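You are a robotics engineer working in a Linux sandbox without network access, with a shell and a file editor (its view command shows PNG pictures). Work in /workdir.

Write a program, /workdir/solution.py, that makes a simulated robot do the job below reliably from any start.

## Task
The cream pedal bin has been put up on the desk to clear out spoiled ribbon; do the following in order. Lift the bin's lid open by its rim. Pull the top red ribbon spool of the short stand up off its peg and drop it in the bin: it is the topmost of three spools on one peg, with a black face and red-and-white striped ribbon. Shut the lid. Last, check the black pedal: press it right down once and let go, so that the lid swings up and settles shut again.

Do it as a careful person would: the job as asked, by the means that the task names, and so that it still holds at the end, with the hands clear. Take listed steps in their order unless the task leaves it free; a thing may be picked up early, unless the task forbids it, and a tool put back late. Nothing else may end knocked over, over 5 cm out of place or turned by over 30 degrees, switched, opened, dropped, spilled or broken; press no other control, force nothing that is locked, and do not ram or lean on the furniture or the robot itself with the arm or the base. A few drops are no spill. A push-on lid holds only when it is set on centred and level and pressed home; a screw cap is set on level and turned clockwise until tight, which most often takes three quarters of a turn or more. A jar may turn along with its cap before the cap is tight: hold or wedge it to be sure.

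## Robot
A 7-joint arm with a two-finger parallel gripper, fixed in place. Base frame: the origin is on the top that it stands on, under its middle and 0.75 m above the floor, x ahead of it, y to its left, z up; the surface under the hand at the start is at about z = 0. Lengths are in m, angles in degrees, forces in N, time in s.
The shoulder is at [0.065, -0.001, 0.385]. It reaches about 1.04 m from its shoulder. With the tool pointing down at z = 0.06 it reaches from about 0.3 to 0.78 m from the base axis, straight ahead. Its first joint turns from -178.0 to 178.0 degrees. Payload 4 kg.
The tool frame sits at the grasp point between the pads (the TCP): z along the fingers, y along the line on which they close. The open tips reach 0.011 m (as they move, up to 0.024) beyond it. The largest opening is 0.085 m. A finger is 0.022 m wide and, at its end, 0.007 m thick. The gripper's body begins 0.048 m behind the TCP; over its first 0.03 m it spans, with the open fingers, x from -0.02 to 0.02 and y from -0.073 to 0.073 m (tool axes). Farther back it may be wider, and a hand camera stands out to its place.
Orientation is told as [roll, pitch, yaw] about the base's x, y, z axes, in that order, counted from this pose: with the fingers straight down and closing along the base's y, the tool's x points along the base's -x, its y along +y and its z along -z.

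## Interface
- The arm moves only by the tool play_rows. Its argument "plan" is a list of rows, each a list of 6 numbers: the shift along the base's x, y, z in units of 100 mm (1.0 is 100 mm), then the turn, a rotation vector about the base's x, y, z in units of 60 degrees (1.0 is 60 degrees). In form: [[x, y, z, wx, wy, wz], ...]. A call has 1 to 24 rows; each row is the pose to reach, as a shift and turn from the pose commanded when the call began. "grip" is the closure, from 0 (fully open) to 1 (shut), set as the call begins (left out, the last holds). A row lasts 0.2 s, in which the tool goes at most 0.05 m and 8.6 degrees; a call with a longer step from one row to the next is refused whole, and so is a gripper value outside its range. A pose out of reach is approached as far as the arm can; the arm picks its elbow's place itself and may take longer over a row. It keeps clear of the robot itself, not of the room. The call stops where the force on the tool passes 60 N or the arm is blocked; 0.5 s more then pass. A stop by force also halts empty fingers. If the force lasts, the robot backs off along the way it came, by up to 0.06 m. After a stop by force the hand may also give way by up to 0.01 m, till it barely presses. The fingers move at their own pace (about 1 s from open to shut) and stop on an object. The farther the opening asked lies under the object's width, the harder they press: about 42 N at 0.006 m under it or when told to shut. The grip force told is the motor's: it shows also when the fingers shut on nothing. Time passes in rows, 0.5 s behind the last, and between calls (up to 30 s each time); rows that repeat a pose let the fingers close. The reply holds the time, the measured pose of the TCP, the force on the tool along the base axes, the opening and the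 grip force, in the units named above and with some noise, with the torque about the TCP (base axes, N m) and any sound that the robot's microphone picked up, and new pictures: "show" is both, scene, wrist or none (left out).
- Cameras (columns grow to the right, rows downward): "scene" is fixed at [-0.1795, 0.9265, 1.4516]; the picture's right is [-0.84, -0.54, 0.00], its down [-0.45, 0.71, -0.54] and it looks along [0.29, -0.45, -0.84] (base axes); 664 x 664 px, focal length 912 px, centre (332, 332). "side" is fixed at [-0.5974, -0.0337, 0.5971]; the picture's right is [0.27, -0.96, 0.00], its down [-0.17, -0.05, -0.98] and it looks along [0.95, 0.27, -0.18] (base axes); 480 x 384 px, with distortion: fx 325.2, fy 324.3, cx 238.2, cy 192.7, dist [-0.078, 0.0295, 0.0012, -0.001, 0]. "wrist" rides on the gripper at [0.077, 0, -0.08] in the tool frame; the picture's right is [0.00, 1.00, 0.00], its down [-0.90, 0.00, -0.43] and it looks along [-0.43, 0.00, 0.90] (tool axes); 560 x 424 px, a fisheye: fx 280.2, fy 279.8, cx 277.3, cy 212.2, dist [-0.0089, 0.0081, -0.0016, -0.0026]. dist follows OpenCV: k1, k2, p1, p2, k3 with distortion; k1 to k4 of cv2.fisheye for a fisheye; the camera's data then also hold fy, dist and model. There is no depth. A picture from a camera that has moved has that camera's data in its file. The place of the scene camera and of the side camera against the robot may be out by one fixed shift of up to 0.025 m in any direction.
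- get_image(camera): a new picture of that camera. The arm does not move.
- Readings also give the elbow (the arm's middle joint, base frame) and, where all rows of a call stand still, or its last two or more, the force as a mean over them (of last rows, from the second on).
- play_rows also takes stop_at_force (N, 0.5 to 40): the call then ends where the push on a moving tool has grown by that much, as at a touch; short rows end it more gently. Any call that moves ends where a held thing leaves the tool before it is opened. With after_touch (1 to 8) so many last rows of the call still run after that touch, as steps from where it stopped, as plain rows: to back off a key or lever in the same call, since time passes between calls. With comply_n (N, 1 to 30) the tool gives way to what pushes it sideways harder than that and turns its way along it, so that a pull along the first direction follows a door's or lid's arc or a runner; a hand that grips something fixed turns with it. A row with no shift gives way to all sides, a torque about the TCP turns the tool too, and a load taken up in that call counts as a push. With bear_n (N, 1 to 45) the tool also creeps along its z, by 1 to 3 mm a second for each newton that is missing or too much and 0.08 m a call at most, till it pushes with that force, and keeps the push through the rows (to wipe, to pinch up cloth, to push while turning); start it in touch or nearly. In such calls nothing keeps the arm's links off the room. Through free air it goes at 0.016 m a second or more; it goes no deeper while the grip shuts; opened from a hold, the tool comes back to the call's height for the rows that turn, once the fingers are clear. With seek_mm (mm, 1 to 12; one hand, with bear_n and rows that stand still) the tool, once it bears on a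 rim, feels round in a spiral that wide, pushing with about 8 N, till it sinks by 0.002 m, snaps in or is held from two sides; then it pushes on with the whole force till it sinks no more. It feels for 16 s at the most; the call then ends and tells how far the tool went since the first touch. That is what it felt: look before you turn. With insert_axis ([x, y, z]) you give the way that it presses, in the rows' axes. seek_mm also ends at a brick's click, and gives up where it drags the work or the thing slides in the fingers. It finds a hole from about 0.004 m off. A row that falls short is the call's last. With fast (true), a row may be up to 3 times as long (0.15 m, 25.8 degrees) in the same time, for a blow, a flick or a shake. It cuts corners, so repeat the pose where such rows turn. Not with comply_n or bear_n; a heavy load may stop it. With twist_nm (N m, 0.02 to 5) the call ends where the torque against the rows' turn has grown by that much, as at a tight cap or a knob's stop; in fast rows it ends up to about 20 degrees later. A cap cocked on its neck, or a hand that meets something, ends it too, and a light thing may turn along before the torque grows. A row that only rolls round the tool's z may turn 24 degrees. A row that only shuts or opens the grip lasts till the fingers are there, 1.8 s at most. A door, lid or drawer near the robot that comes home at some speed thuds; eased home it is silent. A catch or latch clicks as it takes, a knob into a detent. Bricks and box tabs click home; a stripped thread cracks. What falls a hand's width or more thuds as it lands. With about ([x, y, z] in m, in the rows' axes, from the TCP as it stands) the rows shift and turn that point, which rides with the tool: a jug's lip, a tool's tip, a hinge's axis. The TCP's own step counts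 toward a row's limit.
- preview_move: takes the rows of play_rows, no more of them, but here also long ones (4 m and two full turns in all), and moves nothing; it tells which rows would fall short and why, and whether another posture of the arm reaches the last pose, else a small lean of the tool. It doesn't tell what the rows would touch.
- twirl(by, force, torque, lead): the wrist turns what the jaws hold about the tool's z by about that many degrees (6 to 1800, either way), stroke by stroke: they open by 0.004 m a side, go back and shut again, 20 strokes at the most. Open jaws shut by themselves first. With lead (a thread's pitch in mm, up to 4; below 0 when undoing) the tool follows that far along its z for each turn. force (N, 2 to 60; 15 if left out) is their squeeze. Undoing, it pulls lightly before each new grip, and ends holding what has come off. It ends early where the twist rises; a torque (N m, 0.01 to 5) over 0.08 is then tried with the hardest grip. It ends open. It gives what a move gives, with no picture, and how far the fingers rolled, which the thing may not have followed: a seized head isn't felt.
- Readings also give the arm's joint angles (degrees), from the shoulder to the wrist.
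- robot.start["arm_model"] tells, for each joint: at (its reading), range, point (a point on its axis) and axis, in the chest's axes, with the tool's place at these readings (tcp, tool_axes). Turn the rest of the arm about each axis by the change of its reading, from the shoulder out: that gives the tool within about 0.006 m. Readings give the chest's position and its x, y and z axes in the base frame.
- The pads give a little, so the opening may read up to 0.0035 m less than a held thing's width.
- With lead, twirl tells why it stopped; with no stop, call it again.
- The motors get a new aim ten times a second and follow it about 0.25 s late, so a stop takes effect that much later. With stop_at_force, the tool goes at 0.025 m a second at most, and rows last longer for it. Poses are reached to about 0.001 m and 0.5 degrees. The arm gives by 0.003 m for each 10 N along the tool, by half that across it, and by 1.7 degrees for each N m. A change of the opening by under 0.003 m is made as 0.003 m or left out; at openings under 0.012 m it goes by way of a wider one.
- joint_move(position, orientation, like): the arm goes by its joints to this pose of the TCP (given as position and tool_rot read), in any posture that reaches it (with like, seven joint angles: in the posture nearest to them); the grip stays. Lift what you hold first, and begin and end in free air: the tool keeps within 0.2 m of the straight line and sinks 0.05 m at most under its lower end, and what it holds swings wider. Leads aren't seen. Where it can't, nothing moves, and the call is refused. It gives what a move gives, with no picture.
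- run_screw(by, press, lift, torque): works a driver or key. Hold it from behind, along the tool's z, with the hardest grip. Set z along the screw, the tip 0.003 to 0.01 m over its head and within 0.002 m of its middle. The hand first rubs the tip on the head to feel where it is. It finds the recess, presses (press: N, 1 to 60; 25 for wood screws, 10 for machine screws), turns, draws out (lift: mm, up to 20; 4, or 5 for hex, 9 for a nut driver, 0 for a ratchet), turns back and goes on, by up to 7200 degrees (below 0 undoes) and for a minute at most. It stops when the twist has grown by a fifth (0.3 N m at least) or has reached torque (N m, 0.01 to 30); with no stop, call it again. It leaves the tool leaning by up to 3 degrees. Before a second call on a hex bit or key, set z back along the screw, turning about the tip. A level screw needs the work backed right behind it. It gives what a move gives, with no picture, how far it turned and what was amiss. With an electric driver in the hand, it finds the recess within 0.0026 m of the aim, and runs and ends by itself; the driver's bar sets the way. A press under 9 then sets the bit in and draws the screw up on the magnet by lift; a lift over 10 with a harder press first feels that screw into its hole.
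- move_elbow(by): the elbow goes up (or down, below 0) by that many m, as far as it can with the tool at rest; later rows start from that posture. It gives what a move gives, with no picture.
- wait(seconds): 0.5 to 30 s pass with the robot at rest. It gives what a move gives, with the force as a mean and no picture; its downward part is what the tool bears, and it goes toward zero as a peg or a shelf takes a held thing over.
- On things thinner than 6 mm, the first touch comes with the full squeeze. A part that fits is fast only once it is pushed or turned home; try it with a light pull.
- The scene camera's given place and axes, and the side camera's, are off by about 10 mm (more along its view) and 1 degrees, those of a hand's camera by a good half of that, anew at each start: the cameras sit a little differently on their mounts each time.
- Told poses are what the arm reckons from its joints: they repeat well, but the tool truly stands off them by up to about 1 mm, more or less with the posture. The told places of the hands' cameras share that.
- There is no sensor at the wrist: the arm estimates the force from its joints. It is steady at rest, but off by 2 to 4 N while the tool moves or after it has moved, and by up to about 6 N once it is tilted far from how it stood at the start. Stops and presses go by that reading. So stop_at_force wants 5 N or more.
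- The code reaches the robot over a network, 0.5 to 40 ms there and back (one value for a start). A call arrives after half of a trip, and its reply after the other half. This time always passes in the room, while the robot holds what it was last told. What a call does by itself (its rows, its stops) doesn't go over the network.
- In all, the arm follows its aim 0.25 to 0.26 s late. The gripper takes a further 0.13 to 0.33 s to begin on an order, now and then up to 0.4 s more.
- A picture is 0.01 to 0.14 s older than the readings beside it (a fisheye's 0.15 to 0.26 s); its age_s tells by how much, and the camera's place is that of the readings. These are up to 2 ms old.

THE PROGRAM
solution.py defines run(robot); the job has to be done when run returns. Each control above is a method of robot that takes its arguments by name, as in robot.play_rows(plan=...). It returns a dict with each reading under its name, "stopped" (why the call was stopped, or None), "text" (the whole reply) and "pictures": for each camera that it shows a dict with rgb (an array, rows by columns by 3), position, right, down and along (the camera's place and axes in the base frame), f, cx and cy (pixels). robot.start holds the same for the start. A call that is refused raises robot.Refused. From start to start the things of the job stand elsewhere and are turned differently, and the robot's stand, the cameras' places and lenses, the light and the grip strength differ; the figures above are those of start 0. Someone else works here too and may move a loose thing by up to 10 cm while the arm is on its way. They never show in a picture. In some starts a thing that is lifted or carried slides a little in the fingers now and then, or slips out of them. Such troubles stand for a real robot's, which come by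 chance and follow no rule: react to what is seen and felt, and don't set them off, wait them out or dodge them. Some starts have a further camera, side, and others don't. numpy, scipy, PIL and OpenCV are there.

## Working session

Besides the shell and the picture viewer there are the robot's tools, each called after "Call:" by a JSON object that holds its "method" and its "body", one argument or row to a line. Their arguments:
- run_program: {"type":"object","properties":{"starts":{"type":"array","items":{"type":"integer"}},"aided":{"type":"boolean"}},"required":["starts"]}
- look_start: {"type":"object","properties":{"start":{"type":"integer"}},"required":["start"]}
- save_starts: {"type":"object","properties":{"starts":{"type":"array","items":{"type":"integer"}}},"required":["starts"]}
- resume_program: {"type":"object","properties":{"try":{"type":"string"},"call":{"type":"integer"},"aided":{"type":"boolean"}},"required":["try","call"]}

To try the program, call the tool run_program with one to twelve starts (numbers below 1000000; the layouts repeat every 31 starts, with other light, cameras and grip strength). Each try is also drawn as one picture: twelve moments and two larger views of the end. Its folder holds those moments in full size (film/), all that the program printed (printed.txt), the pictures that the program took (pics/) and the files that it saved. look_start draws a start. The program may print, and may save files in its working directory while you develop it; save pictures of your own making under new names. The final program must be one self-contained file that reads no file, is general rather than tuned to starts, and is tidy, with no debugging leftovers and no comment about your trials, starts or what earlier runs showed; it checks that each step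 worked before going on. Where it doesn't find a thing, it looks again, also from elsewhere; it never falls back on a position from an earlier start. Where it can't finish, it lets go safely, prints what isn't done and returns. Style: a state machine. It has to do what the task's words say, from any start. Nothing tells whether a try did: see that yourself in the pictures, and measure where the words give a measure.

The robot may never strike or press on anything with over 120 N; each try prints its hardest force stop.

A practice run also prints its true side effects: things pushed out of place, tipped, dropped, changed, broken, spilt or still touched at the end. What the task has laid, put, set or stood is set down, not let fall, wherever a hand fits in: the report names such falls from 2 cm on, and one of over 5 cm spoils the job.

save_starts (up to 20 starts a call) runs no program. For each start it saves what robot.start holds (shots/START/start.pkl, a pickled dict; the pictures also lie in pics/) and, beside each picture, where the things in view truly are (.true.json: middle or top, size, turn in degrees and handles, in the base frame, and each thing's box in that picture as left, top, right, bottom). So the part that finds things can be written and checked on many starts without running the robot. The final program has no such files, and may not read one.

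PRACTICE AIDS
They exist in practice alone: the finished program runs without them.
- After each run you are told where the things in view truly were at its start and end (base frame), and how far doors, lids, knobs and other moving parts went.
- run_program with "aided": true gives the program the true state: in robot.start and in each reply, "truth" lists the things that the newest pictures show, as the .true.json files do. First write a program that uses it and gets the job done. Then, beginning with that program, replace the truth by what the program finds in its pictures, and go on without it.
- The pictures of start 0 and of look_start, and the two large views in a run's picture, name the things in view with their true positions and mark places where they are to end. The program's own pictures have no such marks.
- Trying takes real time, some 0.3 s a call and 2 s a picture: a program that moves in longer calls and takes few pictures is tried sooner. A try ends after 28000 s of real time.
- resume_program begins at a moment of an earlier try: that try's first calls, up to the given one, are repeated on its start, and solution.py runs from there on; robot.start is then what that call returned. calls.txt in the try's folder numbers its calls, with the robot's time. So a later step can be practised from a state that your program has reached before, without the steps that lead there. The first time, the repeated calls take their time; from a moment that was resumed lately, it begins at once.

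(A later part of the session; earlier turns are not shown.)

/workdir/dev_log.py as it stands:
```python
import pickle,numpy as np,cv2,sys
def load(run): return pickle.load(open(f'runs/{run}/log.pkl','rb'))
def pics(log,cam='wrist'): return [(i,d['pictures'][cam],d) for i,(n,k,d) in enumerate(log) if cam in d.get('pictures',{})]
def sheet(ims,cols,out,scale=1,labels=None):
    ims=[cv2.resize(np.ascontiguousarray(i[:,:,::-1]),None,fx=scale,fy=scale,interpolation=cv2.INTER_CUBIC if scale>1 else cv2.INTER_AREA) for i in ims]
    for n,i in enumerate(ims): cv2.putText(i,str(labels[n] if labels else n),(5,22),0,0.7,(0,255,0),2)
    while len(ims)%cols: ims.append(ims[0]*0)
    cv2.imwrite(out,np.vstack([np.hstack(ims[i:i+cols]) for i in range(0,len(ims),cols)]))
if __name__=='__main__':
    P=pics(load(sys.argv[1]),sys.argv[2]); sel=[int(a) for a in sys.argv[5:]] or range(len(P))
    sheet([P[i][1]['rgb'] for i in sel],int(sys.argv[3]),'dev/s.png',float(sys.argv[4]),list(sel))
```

```bash
cd /workdir; cat f/c_spool.py f/c_stereo.py f/d_arm.py
```

```text
# ---------------------------------------------------------------- seeing the spool

def disc_scores(view, centres, cell):
    """How well an even, dark, level disc of the spool's size fits at each place of a grid, and where that is in sight."""
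    pixels = view.project(centres)
    image = view.read(pixels)

    def ring(radius):
        return [cv2.warpAffine(image, np.float32([[1, 0, -dx], [0, 1, -dy]]), image.shape[1::-1])
                for dx, dy, _ in AROUND[::3] * radius / cell]

    inner = ring(SPOOL_RADIUS - 0.006)
    face = np.mean(inner, axis=0)
    score = sum((np.abs(outside - face).max(-1) / 0.08).clip(0, 1) - (np.abs(inside - face).max(-1) / 0.06).clip(0, 1)
                for inside, outside in zip(inner, ring(SPOOL_RADIUS + 0.005))) / len(inner)
    black = (1 - np.ptp(face, axis=-1) / 0.15).clip(0, 1) * (6 - 8 * face.mean(-1)).clip(0, 1)
    seen = ndimage.minimum_filter(view.sees(pixels), int(SPOOL_RADIUS / cell))
    return score.clip(0, 1) * black * seen, seen


def likely_discs(views, around, reach, cell=0.003):
    """Places at the height of around where a spool's face fits the pictures, the best first."""
    steps = np.arange(-reach, reach, cell)
    centres = around + vector(*np.meshgrid(steps, steps), 0.0)
    scores, seen = np.sum([disc_scores(view, centres, cell) for view in views], axis=0)
    scores = scores / (seen + 1.5)
    peaks = (scores == ndimage.maximum_filter(scores, 15)) & (scores > 0.04)
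    likely_discs.s = np.sort(scores[peaks])[::-1]
    return centres[peaks][np.argsort(-scores[peaks])]


def fit_disc(views, face, height_doubt):
    """Fits the middle of the spool's face to its outline in the pictures. Also gives the share of the outline found."""
    outline = edge(np.eye(4), SPOOL_RADIUS * AROUND, np.cross(Z, AROUND), AROUND, 1)
    height = face[2]
    colours = [np.median(view.read(view.project(face + 0.022 * AROUND)), axis=0) for view in views]
    unlike = [np.abs(view.image - colour).max(-1, keepdims=True).clip(0, 0.1).repeat(3, -1)
              for view, colour in zip(views, colours)]

    def misfit(trial):
        centre, blur = trial[:3], trial[3]
        errors = [weights * (np.sum((view.project(centre + outline[:, :3]) - pixels) * normals, axis=1) - blur)
                  for view, (pixels, normals, weights) in zip(views, found)]
        return np.r_[tamed(np.concatenate(errors), 0.4), (centre[2] - height) / height_doubt, blur]

    for window in (5, 3, 2):
        found = [nearest_edges(view, outline + np.pad(face, (0, 7)), window, image) for view, image in zip(views, unlike)]
        face = least_squares(misfit, [*face, 0.0], x_scale=[0.001, 0.001, 0.001, 0.5]).x[:3]
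    seen = sum(view.sees(view.project(face + outline[:, :3])).sum() for view in views)
    return face, sum((weights > 0.1).sum() for *_, weights in found) / (seen + 10)


def ribbon_redness(views, face):
    """By how much the side under a face is redder than the face itself."""
    redder = []
    for view in views:
        side = SPOOL_RADIUS * heading(bearing(view.eye - face) + np.arange(-40, 41, 10.0))
        ribbon = view.project(face + side - np.linspace(0.005, SPOOL_THICKNESS - 0.003, 8)[:, None, None] * Z)
        if view.sees(ribbon).all() and unit(view.eye - face)[2] < 0.96:
            colour = view.read(ribbon).mean((0, 1)) - view.read(view.project(face + 0.02 * AROUND)).mean(0)
            redder.append(colour[0] - colour[1])
    return np.median(redder) if redder else 0.0

# ---------------------------------------------------------------- the hand's camera against itself

def common_features(views):
    """For pairs of the hand's pictures: the two views and the rays, in their own frames, to features in both."""
    found = []
    for view in views:
        grey = cv2.createCLAHE(2.0, (6, 6)).apply((255 * view.image.mean(-1)).astype(np.uint8))
        spots, looks = cv2.SIFT_create(1200, contrastThreshold=0.015, enable_precise_upscale=True).detectAndCompute(
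            grey, view.usable.astype(np.uint8))
        if len(spots) > 1:
            found.append((view, view.own_rays(np.array([spot.pt for spot in spots])), looks))
    pairs = []
    for (a, a_rays, a_looks), (b, b_rays, b_looks) in itertools.combinations(found, 2):
        if 0.03 < np.linalg.norm(a.eye - b.eye) < 0.5:
            matches = [(first.queryIdx, first.trainIdx) for first, second in cv2.BFMatcher().knnMatch(a_looks, b_looks, k=2)
                       if first.distance < 0.72 * second.distance]
            if len(matches) > 8:
                i, j = np.array(matches[::1 + len(matches) // 60]).T
                pairs.append((a, b, a_rays[i], b_rays[j]))
    return pairs


def ray_misses(pairs):
    """By how many pixels the two rays to each common feature pass each other."""
    misses = [np.zeros(0)]
    for a, b, a_rays, b_rays in pairs:
        a_pose, b_pose = a.pose, b.pose
        base = unit(a_pose[:3, 3] - b_pose[:3, 3])
        a_rays, b_rays = a_rays @ a_pose[:3, :3].T, b_rays @ b_pose[:3, :3].T
        spread = np.sqrt(2 - (a_rays @ base) ** 2 - (b_rays @ base) ** 2)
        misses.append(a.focal[0] * np.sum(np.cross(base, a_rays) * b_rays, axis=1) / spread)
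    return np.concatenate(misses)


def calibrate(fix, pairs):
    """Sets the fix of the hand's camera so that the rays to common features meet."""
    def misfit(trial):
        fix[:] = trial
        return np.r_[tamed(ray_misses(pairs), scale), fix / WRIST_DOUBT]

    for scale in (2.0, 0.8, 0.3):
        fix[:] = least_squares(misfit, fix.copy(), x_scale=WRIST_DOUBT, max_nfev=15).x


# ---------------------------------------------------------------- seeing the clutter

class Relief:
    """One of the hand's views at a smaller size: its fine detail, and the range to what each pixel shows."""

    SHRINK, PATCH = 4 / 3, (7, 7)
    RANGES = 1 / np.linspace(1 / 3.0, 1 / 0.16, 190)

    def __init__(self, view):
        self.view, self.eye = view, view.eye
        self.size = tuple(int(side / self.SHRINK) for side in view.usable.shape[::-1])
        grey = cv2.resize(view.image.mean(-1), self.size, interpolation=cv2.INTER_AREA)
        seen = cv2.erode(cv2.resize(view.usable, self.size, interpolation=cv2.INTER_NEAREST), np.ones((3, 3)))
        detail = (grey - cv2.GaussianBlur(grey, (0, 0), 2.0)) * seen
        self.detail = detail / np.sqrt(cv2.blur(detail ** 2, self.PATCH) + 0.0035 ** 2)
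        self.ranges = np.full(grey.shape, np.nan)

    def rays(self, columns, rows):
        """The rays through the middles of the cells of a grid over the picture."""
        cells = np.moveaxis(np.mgrid[:rows, :columns][::-1], 0, -1) + 0.5
        return self.view.own_rays(cells * self.view.usable.shape[::-1] / [columns, rows] - 0.5) @ self.view.pose[:3, :3].T

    def pixels(self, points):
        return ((self.view.project(points) + 0.5) / self.SHRINK - 0.5).astype(np.float32)

    def sweep(self, others):
        """Finds each pixel's range, where one range clearly suits the other pictures best."""
        scores = np.zeros((len(self.RANGES), *self.detail.shape), np.float32)
        shells = self.eye + self.RANGES[:, None, None, None] * self.rays(56, 42)
        for other in others:
            for score, pixels in zip(scores, other.pixels(shells)):
                warped = cv2.remap(other.detail, cv2.resize(pixels, self.size), None, cv2.INTER_LINEAR)
                score += np.maximum(cv2.blur(self.detail * warped, self.PATCH), 0) ** 2
        best, peak = scores.argmax(0), scores.max(0)
        for k, score in enumerate(scores):
            score[np.abs(best - k) < 7] = 0
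        self.ranges = np.where((peak > 0.7) & (scores.max(0) < 0.85 * peak), self.RANGES[best], np.nan)

    def points(self):
        found = np.isfinite(self.ranges)
        return self.eye + self.rays(*self.size)[found] * self.ranges[found, None]

    def agrees(self, points):
        columns, rows = np.round(self.pixels(points)).clip(0, np.array(self.size) - 1).astype(int).T
        return np.abs(self.ranges[rows, columns] - np.linalg.norm(points - self.eye, axis=1)) < 0.01


def surface_points(views):
    """Points on the things in these views: those on which three views agree."""
    reliefs = [Relief(view) for view in views]
    for one in reliefs:
        others = [other for other in reliefs if np.linalg.norm(other.eye - one.eye) > 0.04]
        one.sweep(sorted(others, key=lambda other: np.linalg.norm(other.eye - one.eye))[:5])
    points = np.vstack([one.points() for one in reliefs])
    points = points[(points[:, 2] > 0.015) & (points[:, 2] < 0.62)]
    return points[sum(one.agrees(points) for one in reliefs) >= 3]


def without_strays(points, company):
    """The points that have so many others near them."""
    return points[KDTree(points).query(points, [company])[0][:, 0] < 0.025]

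# ---------------------------------------------------------------- the arm and what it must keep off

# Balls that cover the links: (from joint, to joint, share of the way, radius).
LINK_BALLS = np.array([
    (1, 3, 0.4, 0.055), (1, 3, 0.6, 0.06), (1, 3, 0.8, 0.068), (1, 3, 1.0, 0.075),
    (3, 5, 0.22, 0.065), (3, 5, 0.42, 0.05), (3, 5, 0.62, 0.045), (3, 5, 0.82, 0.055), (3, 5, 1.0, 0.06),
    (5, 6, 0.3, 0.055), (5, 6, 0.6, 0.045), (5, 6, 0.85, 0.042)])
# Balls that cover the hand, in the tool frame: (x, y, z, radius).
HAND_BALLS = np.array([
    (0, 0, -0.135, 0.042), (0, 0, -0.1, 0.042), (0, 0, -0.07, 0.024), (-0.04, 0, -0.1, 0.03),
    (0.09, 0, -0.095, 0.026), (0.06, 0, -0.11, 0.02), (0.06, 0.025, -0.155, 0.028), (0.06, -0.025, -0.155, 0.028)])
# Balls that cover one shut finger, and the share of the half opening by which each moves out.
FINGER_BALLS = np.array([(0, 0.04, -0.075, 0.025), (0, 0.025, -0.045, 0.022), (0, 0.012, -0.018, 0.016),
                         (0, 0.003, 0.003, 0.011)])
FINGER_SPREAD = np.array([0.3, 0.65, 1.0, 1.0])
SPOOL_BALL = np.array([0, 0, 0.008, SPOOL_RADIUS + 0.003])
JOINT_WEIGHTS = np.array([1.2, 1.2, 1.0, 1.0, 0.8, 0.8, 0.4])


def hand_balls(gap, fingertips=True, laden=False):
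    finger = FINGER_BALLS.copy()
    finger[:, 1] += FINGER_SPREAD * gap / 2
    finger = finger if fingertips else finger[:2]
    return np.vstack([HAND_BALLS, finger, finger * [1, -1, 1, 1]] + laden * [SPOOL_BALL])


class Arm:
    """Kinematics for many postures at once."""

    def __init__(self, start):
        model, chest = start["arm_model"], np.array(start["chest position"])
        self.rest = np.radians(model["at"])
        self.low, self.high = np.radians(model["range"]).T
        self.points = np.array(model["point"]) + chest
        self.axes = unit(model["axis"])
        self.tool = placed(np.array(model["tcp"]) + chest,
                           Rotation.from_matrix(np.array(model["tool_axes"]).T).as_matrix())
        self.foot = self.points[0] * [1, 1, 0]

    def forward(self, q):
        """Tool poses, and a point on each joint's axis with its direction."""
        link = np.tile(np.eye(4), (len(q), 1, 1))
        step = link.copy()
        points, axes = np.empty((2, len(q), 7, 3))
        for j, (point, axis) in enumerate(zip(self.points, self.axes)):
            points[:, j] = link[:, :3, :3] @ point + link[:, :3, 3]
            axes[:, j] = link[:, :3, :3] @ axis
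            angle = (q[:, j] - self.rest[j])[:, None, None]
            cross = np.cross(np.eye(3), axis)
            step[:, :3, :3] = np.eye(3) + np.sin(angle) * cross + (1 - np.cos(angle)) * (cross @ cross)
            step[:, :3, 3] = point - step[:, :3, :3] @ point
            link = link @ step
        return link @ self.tool, points, axes

    def solve(self, q, goals, rounds, damping=1e-4):
        """Goes from q to the goal poses by the least joint motion, as the arm does; tells which were reached."""
        for k in range(rounds + 1):
            tool, points, axes = self.forward(q)
            spin = goals[..., :3, :3] @ tool[:, :3, :3].transpose(0, 2, 1)
            sine = (spin[:, [2, 0, 1], [1, 2, 0]] - spin[:, [1, 2, 0], [2, 0, 1]]) / 2
            angle = np.arctan2(np.linalg.norm(sine, axis=1), (np.trace(spin, axis1=1, axis2=2) - 1) / 2)
            error = np.hstack([goals[..., :3, 3] - tool[:, :3, 3], unit(sine) * angle[:, None]])
            if k == rounds:
                return q, np.linalg.norm(error, axis=1) < 0.002
            jacobian = np.concatenate([np.cross(axes, tool[:, None, :3, 3] - points), axes], axis=2)
            square = jacobian.transpose(0, 2, 1) @ jacobian + damping * np.eye(6)
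            move = (jacobian @ np.linalg.solve(square, error[..., None]))[..., 0]
            q = q + move / np.maximum(1, np.abs(move).max(1, keepdims=True) / 0.7)

    def slack(self, q):
        """Degrees to the nearest joint stop, or to a stretched elbow."""
        return np.degrees(np.minimum(np.minimum(q - self.low, self.high - q).min(-1), q[..., 3] - np.radians(12)))

    def in_the_way(self, camera, q, tool, hand):
        """Rows of centre and radius for the balls that may hide things from this camera."""
        if camera == "wrist":
            fingers = hand[len(HAND_BALLS):]
            return np.column_stack([carried(tool, fingers[:, :3]), fingers[:, 3]])
        centres, radii = self.balls(q[None], hand)
        return np.column_stack([centres[0], radii])

    def balls(self, q, hand):
        """Centres and radii of the balls that cover the links and the hand."""
        tool, points, _ = self.forward(q)
        a, b = points[:, LINK_BALLS[:, 0].astype(int)], points[:, LINK_BALLS[:, 1].astype(int)]
        on_links = a + LINK_BALLS[:, 2, None] * (b - a)
        on_hand = hand[:, :3] @ tool[:, :3, :3].transpose(0, 2, 1) + tool[:, None, :3, 3]
        return np.concatenate([on_links, on_hand], axis=1), np.concatenate([LINK_BALLS[:, 3], hand[:, 3]])


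def rating(gap, least, ample):
    """0 where the gap is the least that will do, 1 where it is ample."""
    return (gap - least) / (ample - least)


class Room:
    """The desk, the robot's own stand, the bin and the clutter that has been seen."""

    CELL = 0.008
    CORNER = np.array([-0.5, -1.0, 0.0])
    SHAPE = (200, 260, 80)
    COLUMN = 0.13

    def __init__(self, arm):
        self.arm = arm
        self.bin = None
        self.lid_angle = 0.0
        self.laden = False
        self.field = None
        # Upright cylinders within which the arm may be swung: (middle, radius, floor).
        self.airspace = {"robot": (np.zeros(3), 0.55, 0.44)}

    def set_clutter(self, points):
        """Takes each seen point for the top of a column of something solid."""
        cells = np.round((points - self.CORNER) / self.CELL).astype(int)
        cells = cells[np.all((cells >= 0) & (cells < self.SHAPE), axis=1)]
        free = np.ones(self.SHAPE, bool)
        for down in range(int(self.COLUMN / self.CELL)):
            free[cells[:, 0], cells[:, 1], np.maximum(cells[:, 2] - down, 0)] = False
        free[..., 0] = False
        self.field = ndimage.distance_transform_edt(free, sampling=self.CELL).astype(np.float32)

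    def clutter_distance(self, points):
        if self.field is None:
            return points[..., 2]
        cells = np.moveaxis((points - self.CORNER) / self.CELL, -1, 0)
        return ndimage.map_coordinates(self.field, cells, order=1, mode="nearest")

    def stand_distance(self, points):
        return np.minimum(box_distance(points, [-0.12, -0.14, 0.0], [0.13, 0.23, 0.1]),
                          cylinder_distance(points - self.arm.foot, 0.07, 0.0, 0.45))

    def own_gap(self, centres, radii):
        """The least gap to the camera mast, and from the wrist and hand to the stand and the upper arm."""
        mast = np.minimum(cylinder_distance(centres - MAST, 0.03, 0.0, 0.8),
                          cylinder_distance(centres - MAST - 0.025 * X, 0.075, 0.77, 0.93)) - radii
        stand = self.stand_distance(centres[:, 8:]) - radii[8:]
        upper_arm = np.linalg.norm(centres[:, 11:, None] - centres[:, None, :3], axis=-1).min(-1) - 0.06 - radii[11:]
        return np.minimum.reduce([mast.min(1), stand.min(1), upper_arm.min(1)])

    def bin_gap(self, centres, radii, lid_angles, tab=True):
        if self.bin is None:
            return np.ones(len(centres))
        gaps = [self.bin.lid_distance(centres, angle, tab) for angle in lid_angles]
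        return (np.minimum.reduce(gaps + [self.bin.body_distance(centres)]) - radii).min(1)

    def work_rating(self, q, hand, lid_angles, to_bin, to_clutter, tab=True):
        """Rates postures at close quarters: the hand may come as near as (least, ample) to bin and clutter."""
        centres, radii = self.arm.balls(q, hand)
        links, rest = slice(0, 10), slice(10, None)
        clutter = self.clutter_distance(centres) - radii
        return np.minimum.reduce([
            rating(self.arm.slack(q), 4, 16), rating(self.own_gap(centres, radii), 0.012, 0.045),
            rating(self.bin_gap(centres[:, links], radii[links], lid_angles), 0.012, 0.045),
            rating(self.bin_gap(centres[:, rest], radii[rest], lid_angles, tab), *to_bin),
            rating(clutter[:, links].min(1), 0.015, 0.05), rating(clutter[:, rest].min(1), *to_clutter)])

    def travel_rating(self, q, hand):
        """Rates postures that are swung through: within the airspace and well clear of everything."""
        centres, radii = self.arm.balls(q, hand)
        gaps = [self.own_gap(centres, radii) - 0.015, self.bin_gap(centres, radii, [self.lid_angle]) - 0.022,
                (self.clutter_distance(centres) - radii).min(1) - 0.03, (self.arm.slack(q) - 2) * 0.003]
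        centres, radii = centres[:, 3:], radii[3:]
        inside = [np.minimum(reach - np.linalg.norm((centres - middle)[..., :2], axis=-1),
                             centres[..., 2] - radii - floor) for middle, reach, floor in self.airspace.values()]
        return np.minimum.reduce(gaps + [np.max(inside, axis=0).min(1)]) / 0.02


def joint_travel(route):
    return np.linalg.norm(np.diff(route, axis=0) * JOINT_WEIGHTS, axis=1).sum()


class Planner:
    """Chooses among the ways of doing a step, and finds free paths between postures."""

    LINES, OFFSPRING = 40, 16

    def __init__(self, arm, room):
        self.arm, self.room = arm, room
        self.random = np.random.default_rng(0)

    def free(self, a, b, hand, steps):
        """Tells which of the straight joint moves from a to b are no worse than their ends, or nearly clear."""
        q = a[:, None] + np.linspace(0, 1, steps)[:, None] * (b - a)[:, None]
        ratings = self.room.travel_rating(q.reshape(-1, 7), hand).reshape(-1, steps)
        return ratings.min(1) > ratings[:, [0, -1]].min(1).clip(max=0) - 0.15

    def routes(self, start, goals, hand, samples):
        """For each goal the postures to pass on the way from start, over a random roadmap; or None."""
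        share, spread = self.random.uniform([0, 0.1], [1, 0.9], (6 * samples, 2)).T[..., None]
        nodes = start + share * (self.random.choice(goals, len(share)) - start)
        nodes += spread * self.random.normal(size=nodes.shape)
        nodes = np.vstack([start, goals, nodes[self.room.travel_rating(nodes, hand) > 0.3][:samples]])
        apart = np.linalg.norm((nodes[:, None] - nodes) * JOINT_WEIGHTS, axis=-1)
        linked = np.argsort(np.argsort(apart)) < 12
        linked[:len(goals) + 1] = np.argsort(np.argsort(apart[:len(goals) + 1])) < 60
        i, j = np.nonzero(np.triu(linked | linked.T, 1))
        lengths = np.zeros_like(apart)
        lengths[i, j] = (apart[i, j] + 0.05) * self.free(nodes[i], nodes[j], hand, 12)
        _, before = dijkstra(lengths, directed=False, indices=0, return_predecessors=True)
        for goal in range(1, len(goals) + 1):
            path = [goal]
            while before[path[-1]] >= 0:
                path.append(before[path[-1]])
            yield self.straightened(start, nodes[path[::-1]], hand)

    def straightened(self, start, path, hand):
        """Leaves out the postures of a path that can be passed by; None if the path is not free."""
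        route = [start]
        while len(path):
            free = np.flatnonzero(self.free(np.broadcast_to(route[-1], path.shape), path, hand, 50))
            if not len(free):
                return None
            route.append(path[free[-1]])
            path = path[free[-1] + 1:]
        return route

    def trace(self, way, choices, guesses):
        """Follows the paths both ways from their key pose. Gives the postures and each path's worst rating."""
        poses = way.poses(*choices.T)
        track = np.repeat(guesses[None], len(poses), axis=0)
        worst = np.full(len(choices), np.inf)
        for k in [*range(way.key, len(poses)), *range(way.key - 1, -1, -1)]:
            alive = np.flatnonzero(worst > -2)
            last = track[k - np.sign(k - way.key), alive]
            q, reached = self.arm.solve(last, poses[k][alive], 5 if k == way.key else 3)
            if k != way.key:
                reached &= np.abs(q - last).max(1) < np.radians(30)
            track[k, alive] = q
            worst[alive] = np.where(reached, np.minimum(worst[alive], way.rating(q, k)), -9)
        return track, worst

    def candidates(self, way, now, effort):
        """The best few (score, worst rating, choice, first posture) of a way: drawn at random, then improved."""
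        low, high = np.array(way.spans, float).T
        choices = self.random.uniform(low, high, (effort * way.draws, len(low)))
        q = self.random.uniform(self.arm.low, self.arm.high, (len(choices), 7))
        q[::3] = now + self.random.normal(0, 0.6, q[::3].shape)
        q[1::3, :4] = self.random.normal([0.4, 0.4, 0.0, 1.5], 0.5, q[1::3, :4].shape)
        q, _ = self.arm.solve(q, way.poses(*choices.T)[way.key], 9, 3e-3)
        q = (q + np.pi) % (2 * np.pi) - np.pi
        for spread in (0.08, 0.05, 0.03, 0.015, None):
            track, worst = self.trace(way, choices, q)
            score = np.minimum(worst, 0.5 + worst / 2).clip(max=1) - way.cost(*choices.T)
            score -= way.strain(track[0], now)
            if len(score) == effort * way.draws:
                best = np.argsort(-score)[:self.LINES]
            else:
                best = score.reshape(self.LINES, -1).argmax(1) + self.OFFSPRING * np.arange(self.LINES)
            if spread is None:
                return [(score[i], worst[i], choices[i], track[0, i]) for i in best]
            noise = self.random.normal(0, spread, (self.LINES, self.OFFSPRING, len(low) + 7))
            noise[:, 0] = 0
            choices = (choices[best, None] + noise[..., 7:] * (high - low)).clip(low, high).reshape(-1, len(low))
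            q = (track[way.key, best, None] + 3 * noise[..., :7]).reshape(-1, 7)

    def choose(self, ways, now):
        """The best of these ways: the way, its choice, and the route to the posture that it starts in."""
        for effort in (1, 3):
            found = [(*each, way) for way in ways for each in self.candidates(way, now, effort) if each[1] > 0]
            short_list = []
            for each in sorted(found, key=lambda each: -each[0]):
                if all(np.abs(each[3] - other[3]).max() > 0.4 for other in short_list):
                    short_list.append(each)
            if not short_list:
                continue
            scores, worsts, choices, goals, owners = zip(*short_list[:10])
            hand = max(owners, key=lambda way: way.gap).hand
            routes = [self.straightened(now, goals[0][None], hand)]
            if routes[0] is None:
                routes = list(self.routes(now, np.array(goals), hand, 400 * effort))
            offers = [(scores[k] - owners[k].laziness * (joint_travel(route) - joint_travel([now, goals[k]])), k)
                      for k, route in enumerate(routes) if route is not None]
            if offers:
                k = max(offers)[1]
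                self.worst = worsts[k]
                return owners[k], choices[k], routes[k][1:]
        raise NoWay("the arm finds no clear way to " + ways[0].purpose)
```

```bash
cd /workdir; cat f/e_ways.py f/g_drive.py f/z_log.py; cat dev_v.py dev_l.py
```

```text
# ---------------------------------------------------------------- ways of doing each step

CAMERA_ON_TOOL = frame([0.077, 0.0, -0.08], [-0.43, 0.0, 0.9], Y)


class Way:
    """A family of tool paths: poses() gives one for each choice of numbers within spans.

    A path starts where the arm may be swung to; its key pose is the one that is hardest to reach.
    """

    draws, key, laziness, gap = 5000, 0, 0.04, MAX_GAP

    def __init__(self, room):
        self.room = room
        self.hand = hand_balls(self.gap, laden=room.laden)

    def cost(self, *choice):
        return 0.0

    def strain(self, q, now):
        """The cost of starting in the postures q: far from now, or with the upper arm or the wrist turned over."""
        return self.laziness * (np.linalg.norm((q - now) * JOINT_WEIGHTS, axis=1) + 1.2 * np.abs(q[:, 2]) + (q[:, 5] < 0))

    def rating(self, q, k):
        return self.room.travel_rating(q, self.hand) if k == 0 else self.work_rating(q, k)


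class LookWay(Way):
    """The hand's camera about at eye, with the target in view, and the last joint near roll if that is given."""

    purpose, draws, laziness = "a place to look from", 700, 0.3
    spans = [(-360, 360), (-18, 2), (-15, 15), (-0.12, 0.12), (-0.12, 0.12), (-0.03, 0.1)]

    def __init__(self, room, eye, target, roll=None):
        super().__init__(room)
        self.eye, self.target, self.roll = eye, target, roll

    def poses(self, towards, nod, pan, *offset):
        eye = self.eye + vector(*offset)
        camera = frame(eye, self.target - eye, heading(towards + 90)) @ turned(X, nod) @ turned(Y, pan)
        return [camera @ np.linalg.inv(CAMERA_ON_TOOL)]

    def cost(self, towards, nod, pan, *offset):
        return 12 * np.linalg.norm(offset, axis=0) + 0.01 * np.hypot(nod + 8, pan)

    def strain(self, q, now):
        return super().strain(q, now) + (0.0 if self.roll is None else 0.8 * np.abs(q[:, 6] - self.roll))


class LidWay(Way):
    """To the tab on the lid's rim, round with the lid from one angle to another, and away again."""

    purpose, key, STEPS = "the lid's rim", 2, 11

    def __init__(self, room, start, end, side):
        super().__init__(room)
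        self.angles = [start, start, *np.linspace(start, end, self.STEPS), end, end]
        self.side = side

    def held(self, angle, *choice):
        return self.room.bin.lid_pose(angle) @ self.grip(angle / LID_OPEN, *choice)

    def way_out(self, held):
        return [held @ placed(self.beside), held @ placed(self.clear)]

    def poses(self, *choice):
        arc = [self.held(angle, *choice) for angle in self.angles[2:-2]]
        return [*self.way_out(arc[0])[::-1], *arc, *self.way_out(arc[-1])]

    def work_rating(self, q, k):
        return self.room.work_rating(q, hand_balls(self.gap, False), [self.angles[k]], (-0.002, 0.008),
                                     (0.012, 0.04), tab=False)


class LidByFaces(LidWay):
    """From one side, a finger on either face of the tab. They leave it some play, so the hand may be aslant."""

    gap, draws = 0.04, 6000
    spans = [(70, 98), (-28, 28), (-28, 28)]
    beside, clear = [0.004, 0.0, -0.05], [0.035, 0.0, -0.075]

    def grip(self, share, swing, dip_shut, dip_open):
        level = frame([LID_RADIUS + 0.004, self.side * 0.017, TAB_Z], -heading(self.side * swing), X)
        dip = dip_shut + share * (dip_open - dip_shut)
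        return level @ turned(X, self.side * dip) @ placed([0.011, 0.0, -0.005])

    def closed_gap(self, swing, *dips):
        return 0.014 + 0.032 * np.tan(np.radians(np.abs(dips).max()))

    def cost(self, swing, dip_shut, dip_open):
        return 0.01 * np.abs(swing - 88) + 0.005 * (np.abs(dip_shut) + np.abs(dip_open))


class LidByEdges(LidWay):
    """The tab is taken by its two side edges and may turn between the pads."""

    spans = [(-15, 90), (-15, 165)]
    beside, clear = [0.0, 0.0, -0.04], [0.0, 0.0, -0.075]

    def grip(self, share, pitch_shut, pitch_open):
        pitch = pitch_shut + share * (pitch_open - pitch_shut)
        return frame([0.139, 0.0, TAB_Z], -leaning(0, pitch), self.side * leaning(0, pitch + 90)) @ placed(-0.008 * Z)

    def closed_gap(self, *pitches):
        return 2 * TAB_HALF_WIDTH - 0.002

    def cost(self, pitch_shut, pitch_open):
        return 0.25 + 0.002 * np.abs(pitch_open - pitch_shut)


class SpoolWay(Way):
    """From overhead to the top of the peg, and straight down it to the spool."""

    purpose, key = "the spool", 8
    spans = [(-360, 360), (33, 48), (0.02, 0.1), (-0.15, 0.15), (-0.15, 0.15)]

    def __init__(self, room, face):
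        super().__init__(room)
        self.face = face
        self.laden_hand = hand_balls(self.gap, laden=True)

    def poses(self, direction, tilt, back_off, top_x, top_y):
        grip = frame(self.face - 0.007 * Z, -leaning(direction + 180, tilt), -heading(direction)) @ placed(-0.004 * Z)
        above = shifted(grip, (PEG_TOP - SPOOL_TOP + SPOOL_THICKNESS + 0.012) * Z)
        back = shifted(above, 0.05 * Z - back_off[..., None] * heading(direction))
        top = shifted(back, vector(top_x, top_y, 0.29))
        return [top, *between(top, back, 5), above, *between(above, grip, 2)]

    def work_rating(self, q, k):
        hand, to_clutter = (self.hand, (-0.01, 0.022)) if k > 5 else (self.laden_hand, (0.0, 0.05))
        return self.room.work_rating(q, hand, [self.room.lid_angle], (0.015, 0.04), to_clutter)

    def cost(self, direction, tilt, back_off, top_x, top_y):
        """The space on the robot's own side is the best seen, so the hand had better come from there."""
        outwards = (vector(top_x, top_y, 0.0) - back_off[..., None] * heading(direction)) @ unit(self.face * [1, 1, 0])
        return 0.01 * (tilt - 33) + 2 * np.maximum(outwards + 0.12, 0)


class DropWay(Way):
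    """From over the open bin down to its mouth."""

    purpose, key, laziness, draws = "the bin's mouth", 2, 0.25, 2000
    spans = [(-360, 360), (0, 55), (-180, 180), (-0.03, 0.03), (-0.03, 0.03), (-0.04, 0.04)]

    def poses(self, towards, tilt, roll, x, y, height):
        release = frame(self.room.bin.centre + vector(x, y, BIN_HEIGHT + height), -leaning(towards, tilt),
                        heading(towards + 90)) @ turned(Z, roll)
        top = shifted(release, 0.12 * Z)
        return [top, *between(top, release, 2)]

    def work_rating(self, q, k):
        return self.room.work_rating(q, self.hand, [self.room.lid_angle], (0.01, 0.03), (0.012, 0.04))

    def cost(self, towards, tilt, roll, x, y, height):
        return 4 * np.hypot(x, y) + 3 * height


class PedalWay(Way):
    """Down beside the bin till the shut fingertips touch the pedal, and on to the pedal's stop."""

    purpose, key, gap, draws = "the pedal", 7, 0.0, 12000
    spans = [(-130, 130), (8, 68), (-75, 75), (-0.026, 0.026), (-0.05, 0.12), (-0.2, 0.2)]

    def poses(self, towards, tilt, roll, side, top_out, top_side):
        spot = vector(PEDAL_REACH - 0.014 - 0.1 * np.abs(side), side, PEDAL_Z)
        touch = frame(spot, -leaning(towards, tilt), X + 0.01 * Z) @ turned(Z, roll) @ placed(-TIP * Z)
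        lowest_corner = 0.011 * np.abs(touch[..., 2, 0]) + 0.007 * np.abs(touch[..., 2, 1])
        touch = shifted(touch, vector(0, 0, lowest_corner))
        near = shifted(touch, 0.035 * Z)
        top = shifted(near, vector(top_out, top_side, 0.22))
        return [self.room.bin.pose @ pose
                for pose in (top, *between(top, near, 5), touch, shifted(touch, -PEDAL_TRAVEL * Z))]

    def work_rating(self, q, k):
        if k < 6:
            return self.room.work_rating(q, self.hand, [0.0], (0.004, 0.02), (0.008, 0.035))
        return self.room.work_rating(q, hand_balls(0.0, False), np.linspace(0, LID_BY_PEDAL + 6, 7), (0.002, 0.018),
                                     (0.004, 0.025))

    def cost(self, towards, tilt, roll, side, *rest):
        return 0.004 * tilt + 5 * np.abs(side)

# ---------------------------------------------------------------- driving the robot

class Driver:
    """Speaks to the robot in poses and postures."""

    def __init__(self, robot):
        self.robot, self.reading = robot, robot.start
        self.arm = Arm(robot.start)
        self.fixes = {"wrist": np.zeros(6), "scene": np.zeros(6)}
        self.trail = []
        self.laden = False

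    @property
    def pose(self):
        axes = Rotation.from_euler("xyz", self.reading["tool_rot"], degrees=True).as_matrix() @ TOOL_DOWN
        return placed(self.reading["position"], axes)

    @property
    def posture(self):
        return np.radians(self.reading["joint angles"])

    @property
    def gap(self):
        return self.reading["finger_gap"]

    @property
    def lift(self):
        """The upward force on the tool."""
        return self.reading["ft_force"][2]

    def wait(self, seconds=0.5):
        self.reading = self.robot.wait(seconds=seconds)

    def view(self, camera, reply=None):
        picture = (reply or self.robot.get_image(camera=camera))["pictures"][camera]
        hand = hand_balls(self.gap, laden=self.laden)
        return View(picture, self.fixes[camera], self.arm.in_the_way(camera, self.posture, self.pose, hand))

    def open_to(self, gap):
        self.reading = self.robot.play_rows(plan=[[0.0] * 6], grip=float(np.clip(1 - gap / MAX_GAP, 0, 1)))

    def follow(self, poses, step=0.035, **options):
        """Moves the tool through these poses, by at most step a row. Tells why it was stopped, if it was."""
        rows = [self.pose]
        for pose in poses:
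            length = np.linalg.norm(pose[:3, 3] - rows[-1][:3, 3])
            angle = np.linalg.norm(spin_between(rows[-1], pose))
            rows += between(rows[-1], pose, max(1, int(np.ceil(max(length / step, angle / 6)))))
        for first in range(1, len(rows), 24):
            batch, base = np.array(rows[first:first + 24]), self.pose
            plan = np.hstack([(batch - base)[:, :3, 3] / 0.1, spin_between(base, batch) / 60])
            self.reading = self.robot.play_rows(plan=plan.tolist(), **options)
            if self.reading["stopped"]:
                return self.reading["stopped"]
        return None

    def advance(self, poses, force=10.0):
        """Feels its way through these poses, and remembers the way back."""
        passed = [self.pose, *poses]
        stopped = self.follow(poses, stop_at_force=force)
        left = np.linalg.norm(passed[-1][:3, 3] - self.pose[:3, 3])
        self.trail += [pose for pose in passed[:-1] if np.linalg.norm(passed[-1][:3, 3] - pose[:3, 3]) > left]
        if stopped:
            raise Setback("the hand was stopped: " + stopped)

    def back_out(self, **options):
        """Goes back the way the hand has advanced. Tells why it was stopped, if it was."""
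        trail, self.trail = self.trail[::-1], []
        stopped = self.follow(trail, **options)
        if stopped:
            left = np.linalg.norm(trail[-1][:3, 3] - self.pose[:3, 3])
            self.trail = [pose for pose in trail[::-1] if np.linalg.norm(trail[-1][:3, 3] - pose[:3, 3]) < left]
        return stopped

    def joint_move(self, posture):
        """Tells whether the robot took the order."""
        pose = self.arm.forward(posture[None])[0][0]
        angles = Rotation.from_matrix(pose[:3, :3] @ TOOL_DOWN).as_euler("xyz", degrees=True)
        try:
            self.reading = self.robot.joint_move(position=pose[:3, 3].tolist(), orientation=angles.tolist(),
                                                 like=np.degrees(posture).tolist())
        except self.robot.Refused:
            return False
        return True

    def swing(self, route):
        """Goes along a route in short joint moves; where one is refused, in shorter ones, or else by rows."""
        start = self.posture
        for goal in route:
            stride, done = 1 / np.ceil(np.abs(goal - start).max() / np.radians(50) + 1e-9), 0.0
            while done < 0.999:
                for share in (min(1.0, done + part * stride) for part in (1.0, 0.7, 0.45, 0.2)):
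                    posture = start + share * (goal - start)
                    if self.joint_move(posture):
                        break
                else:
                    self.follow(self.arm.forward(posture[None])[0])
                if self.reading["stopped"]:
                    raise Setback("the arm was stopped on its way: " + self.reading["stopped"])
                done = share
            start = goal



def run(robot):
    import pickle, time, traceback
    global note, keep
    t0 = time.time(); kept = {}
    out = open('notes.txt', 'w'); np.set_printoptions(suppress=True)
    def note(*a): print('   #', len(robot.log) - 1, *[round(float(x), 3) if isinstance(x, (float, np.floating)) else [float(y) for y in x] if isinstance(x, list) else x for x in a], file=out, flush=True)
    def keep(k, v): kept[k] = v
    class Logged:
        def __init__(s,r): s.r=r; s.start=r.start; s.Refused=r.Refused; s.log=[('start',None,r.start)]
        def __getattr__(s,n):
            def f(**k):
                try: d=getattr(s.r,n)(**k)
                except s.r.Refused as e: s.log.append((n+' refused',k,{'text':str(e)})); raise
                s.log.append((n,k,d))
                if d.get('heard'): note('heard', d['heard'])
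                return d
            return f
    robot = Logged(robot)
    import builtins
    def echo(*a, **k):
        if 'file' in k: return builtins.print(*a, **k)
        builtins.print(*a, file=out, flush=True)
        if len(str(a[0])) > 12: builtins.print(len(robot.log) - 1, *a)
    globals()['print'] = echo
    try: Job(robot).run()
    except Exception: traceback.print_exc(file=__import__('sys').stdout)
    finally:
        pickle.dump(robot.log, open('log.pkl', 'wb')); pickle.dump(kept, open('kept.pkl', 'wb')); print('   # real', round(time.time() - t0), 'calls', len(robot.log))
import pickle,sys,time,json
exec(''.join(open(f'f/{f}.py').read() for f in ('a_geom','b_view','c_bin','c_spool','c_stereo','d_arm','e_ways')))
from dev_log import load,pics,sheet
from dev_fake import truth_of
def tool_of(d): return placed(d['position'],Rotation.from_euler('xyz',d['tool_rot'],degrees=True).as_matrix()@TOOL_DOWN)
def views_of(run,cam='wrist',fix=None):
    L=load(run); fix=np.zeros(6) if fix is None else fix; V=[]; last=None; ARM=Arm(L[0][2] if 'arm_model' in L[0][2] else pickle.load(open('shots/0/start.pkl','rb')))
    for n,k,d in L:
        if 'position' in d: last=d
        if cam in d.get('pictures',{}): v=View(d['pictures'][cam],fix,ARM.in_the_way(cam,np.radians(last['joint angles']),tool_of(last),hand_balls(last['finger_gap']))); v.reading=last; v.rgb=d['pictures'][cam]['rgb']; V.append(v)
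    return V
def start_view(n,cam):
    d=pickle.load(open(f'shots/{n}/start.pkl','rb')); v=View(d['pictures'][cam],np.zeros(6),Arm(d).in_the_way(cam,np.radians(d['joint angles']),tool_of(d),hand_balls(0.085))); v.rgb=d['pictures'][cam]['rgb']; return v
def true_bin(n):
    T=truth_of(n); return Bin(*T['pedal bin']['centre'][:2],T['pedal bin']['yaw']-90)
def draw(v,sets,centre=None,half=None,size=500,mask=False,rad=1):
    if centre is None: u=v.middle; h=v.image.shape[1]/2
    else: u=v.project(np.array(centre)); h=half*v.focal[0]/np.linalg.norm(v.eye-centre)
    s=size/(2*h); M=np.array([[s,0,size/2-s*u[0]],[0,s,size/2-s*u[1]]])
    im=(255*(v.rgb/255.)**0.7*((0.5+0.5*v.usable[...,None]) if mask else 1)).astype(np.uint8)
    im=cv2.warpAffine(im,M,(size,size),flags=cv2.INTER_CUBIC)
    for P,col in zip(sets,[(0,255,0),(0,128,255),(255,255,0),(255,0,255),(0,255,255)]*3):
        P=np.asarray(P)
        if not len(P): continue
        px=v.project(P) if P.shape[-1]==3 else P
        for p in (px.reshape(-1,2)*s+M[:,2]).clip(-99,9999): cv2.circle(im,(int(round(p[0]*8)),int(round(p[1]*8))),int(8*rad),col,-1,cv2.LINE_AA,3)
    return im
def hmap(P,box=(-0.2,1.0,-0.75,0.95),res=0.002,top=0.45):
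    x0,x1,y0,y1=box; H=np.full((int((x1-x0)/res),int((y1-y0)/res)),-1.0)
    i=((x1-P[:,0])/res).astype(int); j=((y1-P[:,1])/res).astype(int); ok=(i>=0)&(i<H.shape[0])&(j>=0)&(j<H.shape[1])
    np.maximum.at(H,(i[ok],j[ok]),P[ok,2]); H=cv2.dilate(H,np.ones((2,2)))
    im=cv2.applyColorMap((H/top*255).clip(0,255).astype(np.uint8),cv2.COLORMAP_TURBO)[...,::-1].copy(); im[H<-0.5]=0
    return im
def grid(ims,cols,out='/tmp/o.png'):
    ims=list(ims)
    while len(ims)%cols: ims.append(0*ims[0])
    cv2.imwrite(out,np.vstack([np.hstack(ims[i:i+cols]) for i in range(0,len(ims),cols)])[...,::-1])
def true_spool(run):
    L=load(run)
    for n,k,d in L:
        for t in d.get('truth',[]):
            if t['name']=='ribbon spool' and t['centre'][2]>0.065: return np.r_[t['centre'][:2],SPOOL_TOP]
def room_of(run):
    L=load(run); arm=Arm(L[0][2]); room=Room(arm); pl=Planner(arm,room); T={t['name']:t for t in L[0][2].get('truth',[])[::-1]} or truth_of(int(run.split('start')[1])%31)
    room.bin=B=Bin(*T['pedal bin']['centre'][:2],T['pedal bin']['yaw']-90); P=pickle.load(open(f'runs/{run}/kept.pkl','rb'))['cloud']; face=true_spool(run)
    room.set_clutter(P); room.airspace.update(bin=(B.centre,0.52,0.24),spool=(face,0.17,0.44)); return L,arm,room,pl,B,P,face
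def survey_views(run,n=14):
    V=views_of(run)[:n]; import re
    m=re.findall(r'# \d+ bin .*\[([^\]]*)\]\n',open(f'runs/{run}/notes.txt').read()); V[0].fix[:]=np.array(m[0].split(),float)/1000; return V
import sys; from dev_log import load; import numpy as np
L=load(sys.argv[1])
for i in range(int(sys.argv[2]),min(len(L),int(sys.argv[3])+1)):
    n,k,d=L[i]
    if 'position' not in d: print(i,n,d.get('text','')[:100] if 'refused' in n else list(d.get('pictures',{}))); continue
    kk={a:(len(b) if a=='plan' else round(b,2)) for a,b in (k or {}).items() if a not in('position','orientation','like')}
    tr=''.join(' %s%s'%(t['name'][:13],t['centre']) for t in d.get('truth',[]) if len(sys.argv)>4 and t['name'] in sys.argv[4:])
    print(i,n,kk,'t%.1f'%d['time'],d['position'],'F',d['ft_force'],'M',d['moment'],'gap',d['finger_gap'],d['grasp_force'],d.get('heard') or '',d['stopped'] or '',tr)
```

```bash
cd /workdir; for s in 8 1 6; do echo == $s; cat runs/014_start$s/notes.txt | cut -c1-220; done
```

```text
== 8
survey
find bin
   # 23 rough [0.193 0.606 0.   ] 129.0
   # 35 bin [0.2283 0.607  0.    ] 130.3 0.0 [0.78, 0.74, 0.74] 0.923 [ -1.7  -0.3 -13.   -8.7  10.6  11. ]
   # 35 scene [-18. -12.  28.  -6. -15. -13.] 0.851
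find spool
   # 35 disc [ 0.6068 -0.0335  0.0815] 0.965 0.062
   # 52 disc [ 0.6069 -0.0338  0.0815] 0.936 0.058
open lid
   # 57 LidByFaces 1 [86. 17. 11.] 0.969
   # 60 check [0.0002 0.0002] 0.786 [0.85, 0.64] [0.2282 0.6071 0.    ] 130.3
   # 63 arc [-0.3, 3.2, -2.4] 0.024
pick spool
   # 74 spool [40.   38.12  0.06 -0.09  0.14] 0.695
   # 77 disc [ 0.6054 -0.0348  0.084 ] 0.843 0.082
   # 80 disc [ 0.606  -0.0338  0.0839] 0.814 0.092
   # 82 gap 0.068
   # 85 gap 0.068 None
drop spool
   # 88 drop [218.9    8.27 -58.25  -0.01   0.01  -0.03] 1.262 0.068
   # 91 check [0.0002 0.0004] 0.775 [0.82, 0.54] [0.2282 0.6068 0.    ] 130.2
   # 93 heard thud
   # 93 thud
   # 94 None
shut lid
   # 102 LidByFaces 1 [85. 27. 10.] 1.073
   # 105 check [0.0007 0.0006] 0.601 [0.71, 0.15] [0.2286 0.6065 0.    ] 130.1
   # 108 heard thud
   # 108 arc [-0.1, 2.8, -2.4] 0.03
   # 109 home [-0.7, 1.7, -1.2] None
  setback: the lid stands at 3 degrees
find bin
   # 115 rough [0.22  0.601 0.   ] 141.0
   # 128 bin [0.2542 0.5965 0.    ] 143.7 0.0 [0.72, 0.83, 0.56] 0.896 [ -1.3  -0.4 -13.1  -8.9   9.9  11.3]
   # 128 scene [-19. -11.  26.  -6. -14. -11.] 0.894
press pedal
   # 131 pedal [ 42.9   26.24 -48.38   0.01  -0.01   0.15] 1.004
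   # 134 check [0.0001 0.0001] 0.874 [0.88, 0.78] [0.2543 0.5966 0.    ] 143.7
   # 138 check [0.0001 0.0002] 0.86 [0.86, 0.72] [0.2543 0.5967 0.    ] 143.7
   # 146 heard click
   # 164 [11. 10. 10. 10.  8.  7.  6.  9. 12. 14. 17.] depth 0.029 swung 68.0 [1.1, -6.0, 16.9]
   # 165 heard thud
stand clear
  setback: the lid has not settled shut
find bin
   # 175 rough [0.22 0.6  0.  ] 144.0
   # 191 bin [0.254  0.5967 0.    ] 143.7 0.0 [0.81, 0.77, 0.62] 0.896 [ -1.3  -0.9 -13.5  -9.7   9.9  11. ]
   # 191 scene [-18. -11.  25.  -6. -15. -12.] 0.893
stand clear
  setback: the lid has not settled shut
find bin
   # 197 rough [0.22 0.6  0.  ] 144.0
   # 214 bin [0.2543 0.5967 0.    ] 143.7 0.0 [0.8, 0.73, 0.58] 0.896 [ -1.1  -0.5 -13.5  -9.1   9.6  11.1]
   # 214 scene [-18. -11.  26.  -6. -15. -13.] 0.878
stand clear
  setback: the lid has not settled shut
find bin
   # 220 rough [0.22 0.6  0.  ] 144.0
   # 233 bin [0.2538 0.5968 0.    ] 143.6 0.0 [0.82, 0.73, 0.59] 0.896 [ -1.6  -0.9 -14.   -9.8  10.5  10.9]
   # 233 scene [-18. -11.  25.  -6. -14. -11.] 0.902
stand clear
  setback: the lid has not settled shut
give up
not done
   # real 805 calls 239
== 1
survey
find bin
   # 21 rough [0.248 0.629 0.   ] 138.0
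   # 34 bin [0.2574 0.6475 0.    ] 138.9 0.0 [0.9, 0.9, 0.69] 0.923 [-4.7 -1.7 -3.1 -0.4 -7.6  3.4]
   # 34 scene [  7.  13. -20. -13. -10.  -1.] 0.853
find spool
   # 34 disc [ 0.6055 -0.0345  0.0804] 0.888 0.07
   # 51 disc [ 0.6054 -0.0342  0.0848] 0.952 0.072
open lid
   # 58 LidByFaces 1 [86.  3. -2.] 1.042
   # 61 check [0.0002 0.0003] 0.834 [0.87, 0.68] [0.2575 0.6474 0.    ] 138.8
   # 64 arc [5.1, -5.1, 0.9] 0.015
pick spool
   # 76 spool [-319.48   35.44    0.06   -0.11   -0.1 ] 0.803
   # 79 disc [ 0.6077 -0.0377  0.084 ] 0.829 0.117
   # 82 disc [ 0.6066 -0.0377  0.0839] 0.743 0.107
   # 84 gap 0.068
   # 87 gap 0.068 None
drop spool
   # 91 drop [ 223.2    15.77 -106.08   -0.     -0.01   -0.03] 1.103 0.068
   # 94 check [0.0003 0.0005] 0.685 [0.69, 0.54] [0.2574 0.6477 0.    ] 138.7
   # 96 heard thud
   # 96 thud
   # 97 None
shut lid
   # 105 LidByFaces 1 [86.  8. -3.] 1.022
   # 108 check [0.0005 0.0006] 0.525 [0.66, 0.06] [0.2571 0.6475 0.    ] 138.6
   # 111 heard thud
   # 111 arc [4.2, -5.4, 2.0] 0.018
   # 112 home [3.6, -4.8, 1.8] None
  setback: the lid stands at 3 degrees
find bin
   # 118 rough [0.272 0.627 0.   ] 147.0
   # 131 bin [0.279  0.6422 0.    ] 150.4 0.0 [0.85, 0.89, 0.64] 0.841 [-5.5 -0.6 -2.9  1.2 -6.6  2.7]
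   # 131 scene [  7.  13. -21. -13.  -9.  -2.] 0.908
press pedal
   # 134 pedal [47.89 28.98 18.3  -0.   -0.    0.15] 1.081
   # 137 check [0.0004 0.0008] 0.83 [0.91, 0.67] [0.2791 0.6419 0.    ] 150.6
   # 141 check [0.0006 0.0013] 0.819 [0.83, 0.66] [0.2792 0.6417 0.    ] 150.2
   # 152 heard click
   # 171 [13. 12. 11. 11.  8.  8.  7.  7.  9. 12. 14. 17. 20.] depth 0.032 swung 68.0 [1.7, -11.9, 21.5]
   # 172 heard thud
stand clear
  setback: the lid has not settled shut
find bin
   # 181 rough [0.271 0.627 0.   ] 147.0
   # 192 bin [0.2788 0.6414 0.    ] 150.2 0.0 [0.89, 0.82, 0.64] 0.836 [-5.2  0.4 -4.2  2.4 -6.6  2.5]
   # 192 scene [  6.  12. -19. -13.  -9.  -1.] 0.88
stand clear
  setback: the lid has not settled shut
find bin
   # 199 rough [0.271 0.627 0.   ] 147.0
   # 214 bin [0.2795 0.6425 0.    ] 150.3 0.0 [0.89, 0.83, 0.57] 0.826 [-5.1 -0.8 -3.7  0.9 -7.   3.1]
   # 214 scene [  7.  13. -20. -13. -10.  -2.] 0.838
stand clear
The job is done.
   # real 762 calls 220
== 6
survey
find bin
   # 22 rough [0.261 0.597 0.   ] 120.0
   # 35 bin [0.2489 0.6139 0.    ] 121.8 0.0 [0.88, 0.81, 0.77] 0.923 [ -3.6  -1.3 -15.4  -5.    5.   -2.1]
   # 35 scene [20.  2. -7. -3.  5. -3.] 0.922
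find spool
   # 35 disc [ 0.606  -0.0351  0.082 ] 0.878 0.063
   # 50 disc [ 0.6055 -0.0352  0.0824] 0.944 0.064
open lid
   # 57 LidByFaces 1 [85. 24. 19.] 0.926
   # 60 check [0. 0.] 0.866 [0.93, 0.7] [0.2489 0.614  0.    ] 121.8
   # 63 arc [0.1, -0.2, 1.9] 0.028
pick spool
   # 74 spool [43.74 39.4   0.09 -0.12  0.  ] 0.776
   # 77 disc [ 0.6047 -0.0343  0.084 ] 0.829 0.086
   # 80 disc [ 0.6055 -0.0334  0.084 ] 0.729 0.091
   # 82 gap 0.068
   # 85 gap 0.068 None
drop spool
   # 91 drop [224.26   6.29 146.97  -0.    -0.    -0.03] 0.993 0.068
   # 94 check [0.0003 0.0002] 0.685 [0.71, 0.44] [0.2489 0.6139 0.    ] 121.9
   # 96 heard thud
   # 96 thud
   # 97 None
shut lid
   # 107 LidByFaces 1 [86. 25. 17.] 0.892
   # 110 check [0.0006 0.0003] 0.636 [0.7, 0.2] [0.2486 0.614  0.    ] 122.0
   # 113 heard thud
   # 113 arc [-0.6, -0.2, 3.9] 0.03
   # 114 home [-1.3, 2.1, 5.1] stopped in row 9: the force on the tool changed by as much as was asked; the commanded pose now lies on the row's line, as far along as the tool got
press pedal
   # 121 pedal [77.27 46.96  8.39  0.01 -0.01  0.06] 0.965
   # 124 check [0.0123 0.008 ] 0.748 [0.83, 0.55] [0.259  0.6072 0.    ] 122.7
  setback: the bin is not as it was
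find bin
   # 125 rough [0.269 0.593 0.   ] 129.0
   # 138 bin [0.2582 0.6068 0.    ] 127.9 0.0 [0.79, 0.83, 0.73] 0.923 [ -3.5  -1.6 -15.7  -5.9   4.7  -2.1]
   # 138 scene [18.  1. -6. -3.  7. -2.] 0.921
press pedal
   # 141 pedal [66.42 40.35 10.84  0.   -0.04  0.13] 1.014
   # 144 check [0.0005 0.0002] 0.844 [0.92, 0.68] [0.2585 0.6069 0.    ] 127.9
   # 148 check [0.0007 0.0004] 0.891 [0.92, 0.67] [0.2582 0.607  0.    ] 127.7
   # 159 heard click
   # 178 [11. 11. 10. 10.  9.  7.  6.  6.  8. 10. 13. 15. 18.] depth 0.032 swung 68.0 [-0.9, -8.0, 20.0]
   # 179 heard thud
stand clear
  setback: the lid has not settled shut
find bin
   # 188 rough [0.271 0.594 0.   ] 126.0
   # 199 bin [0.2589 0.6066 0.    ] 127.9 0.0 [0.82, 0.72, 0.76] 0.915 [ -3.3  -1.8 -14.9  -5.8   4.4  -2.2]
   # 199 scene [16.  1. -7. -3.  8. -1.] 0.921
stand clear
  setback: the lid has not settled shut
find bin
   # 205 rough [0.273 0.594 0.   ] 126.0
   # 219 bin [0.2592 0.607  0.    ] 128.1 0.0 [0.83, 0.75, 0.61] 0.846 [ -3.4  -1.4 -15.4  -5.3   4.7  -2.1]
   # 219 scene [18.  2. -8. -3.  6. -4.] 0.921
stand clear
  setback: the lid has not settled shut
find bin
   # 227 rough [0.274 0.594 0.   ] 126.0
   # 239 bin [0.2588 0.6068 0.    ] 127.9 0.0 [0.83, 0.79, 0.77] 0.923 [ -3.3  -1.7 -15.5  -5.9   4.3  -2.2]
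   # 239 scene [16.  1. -7. -3.  8. -2.] 0.921
stand clear
  setback: the lid has not settled shut
give up
not done
   # real 810 calls 245
```

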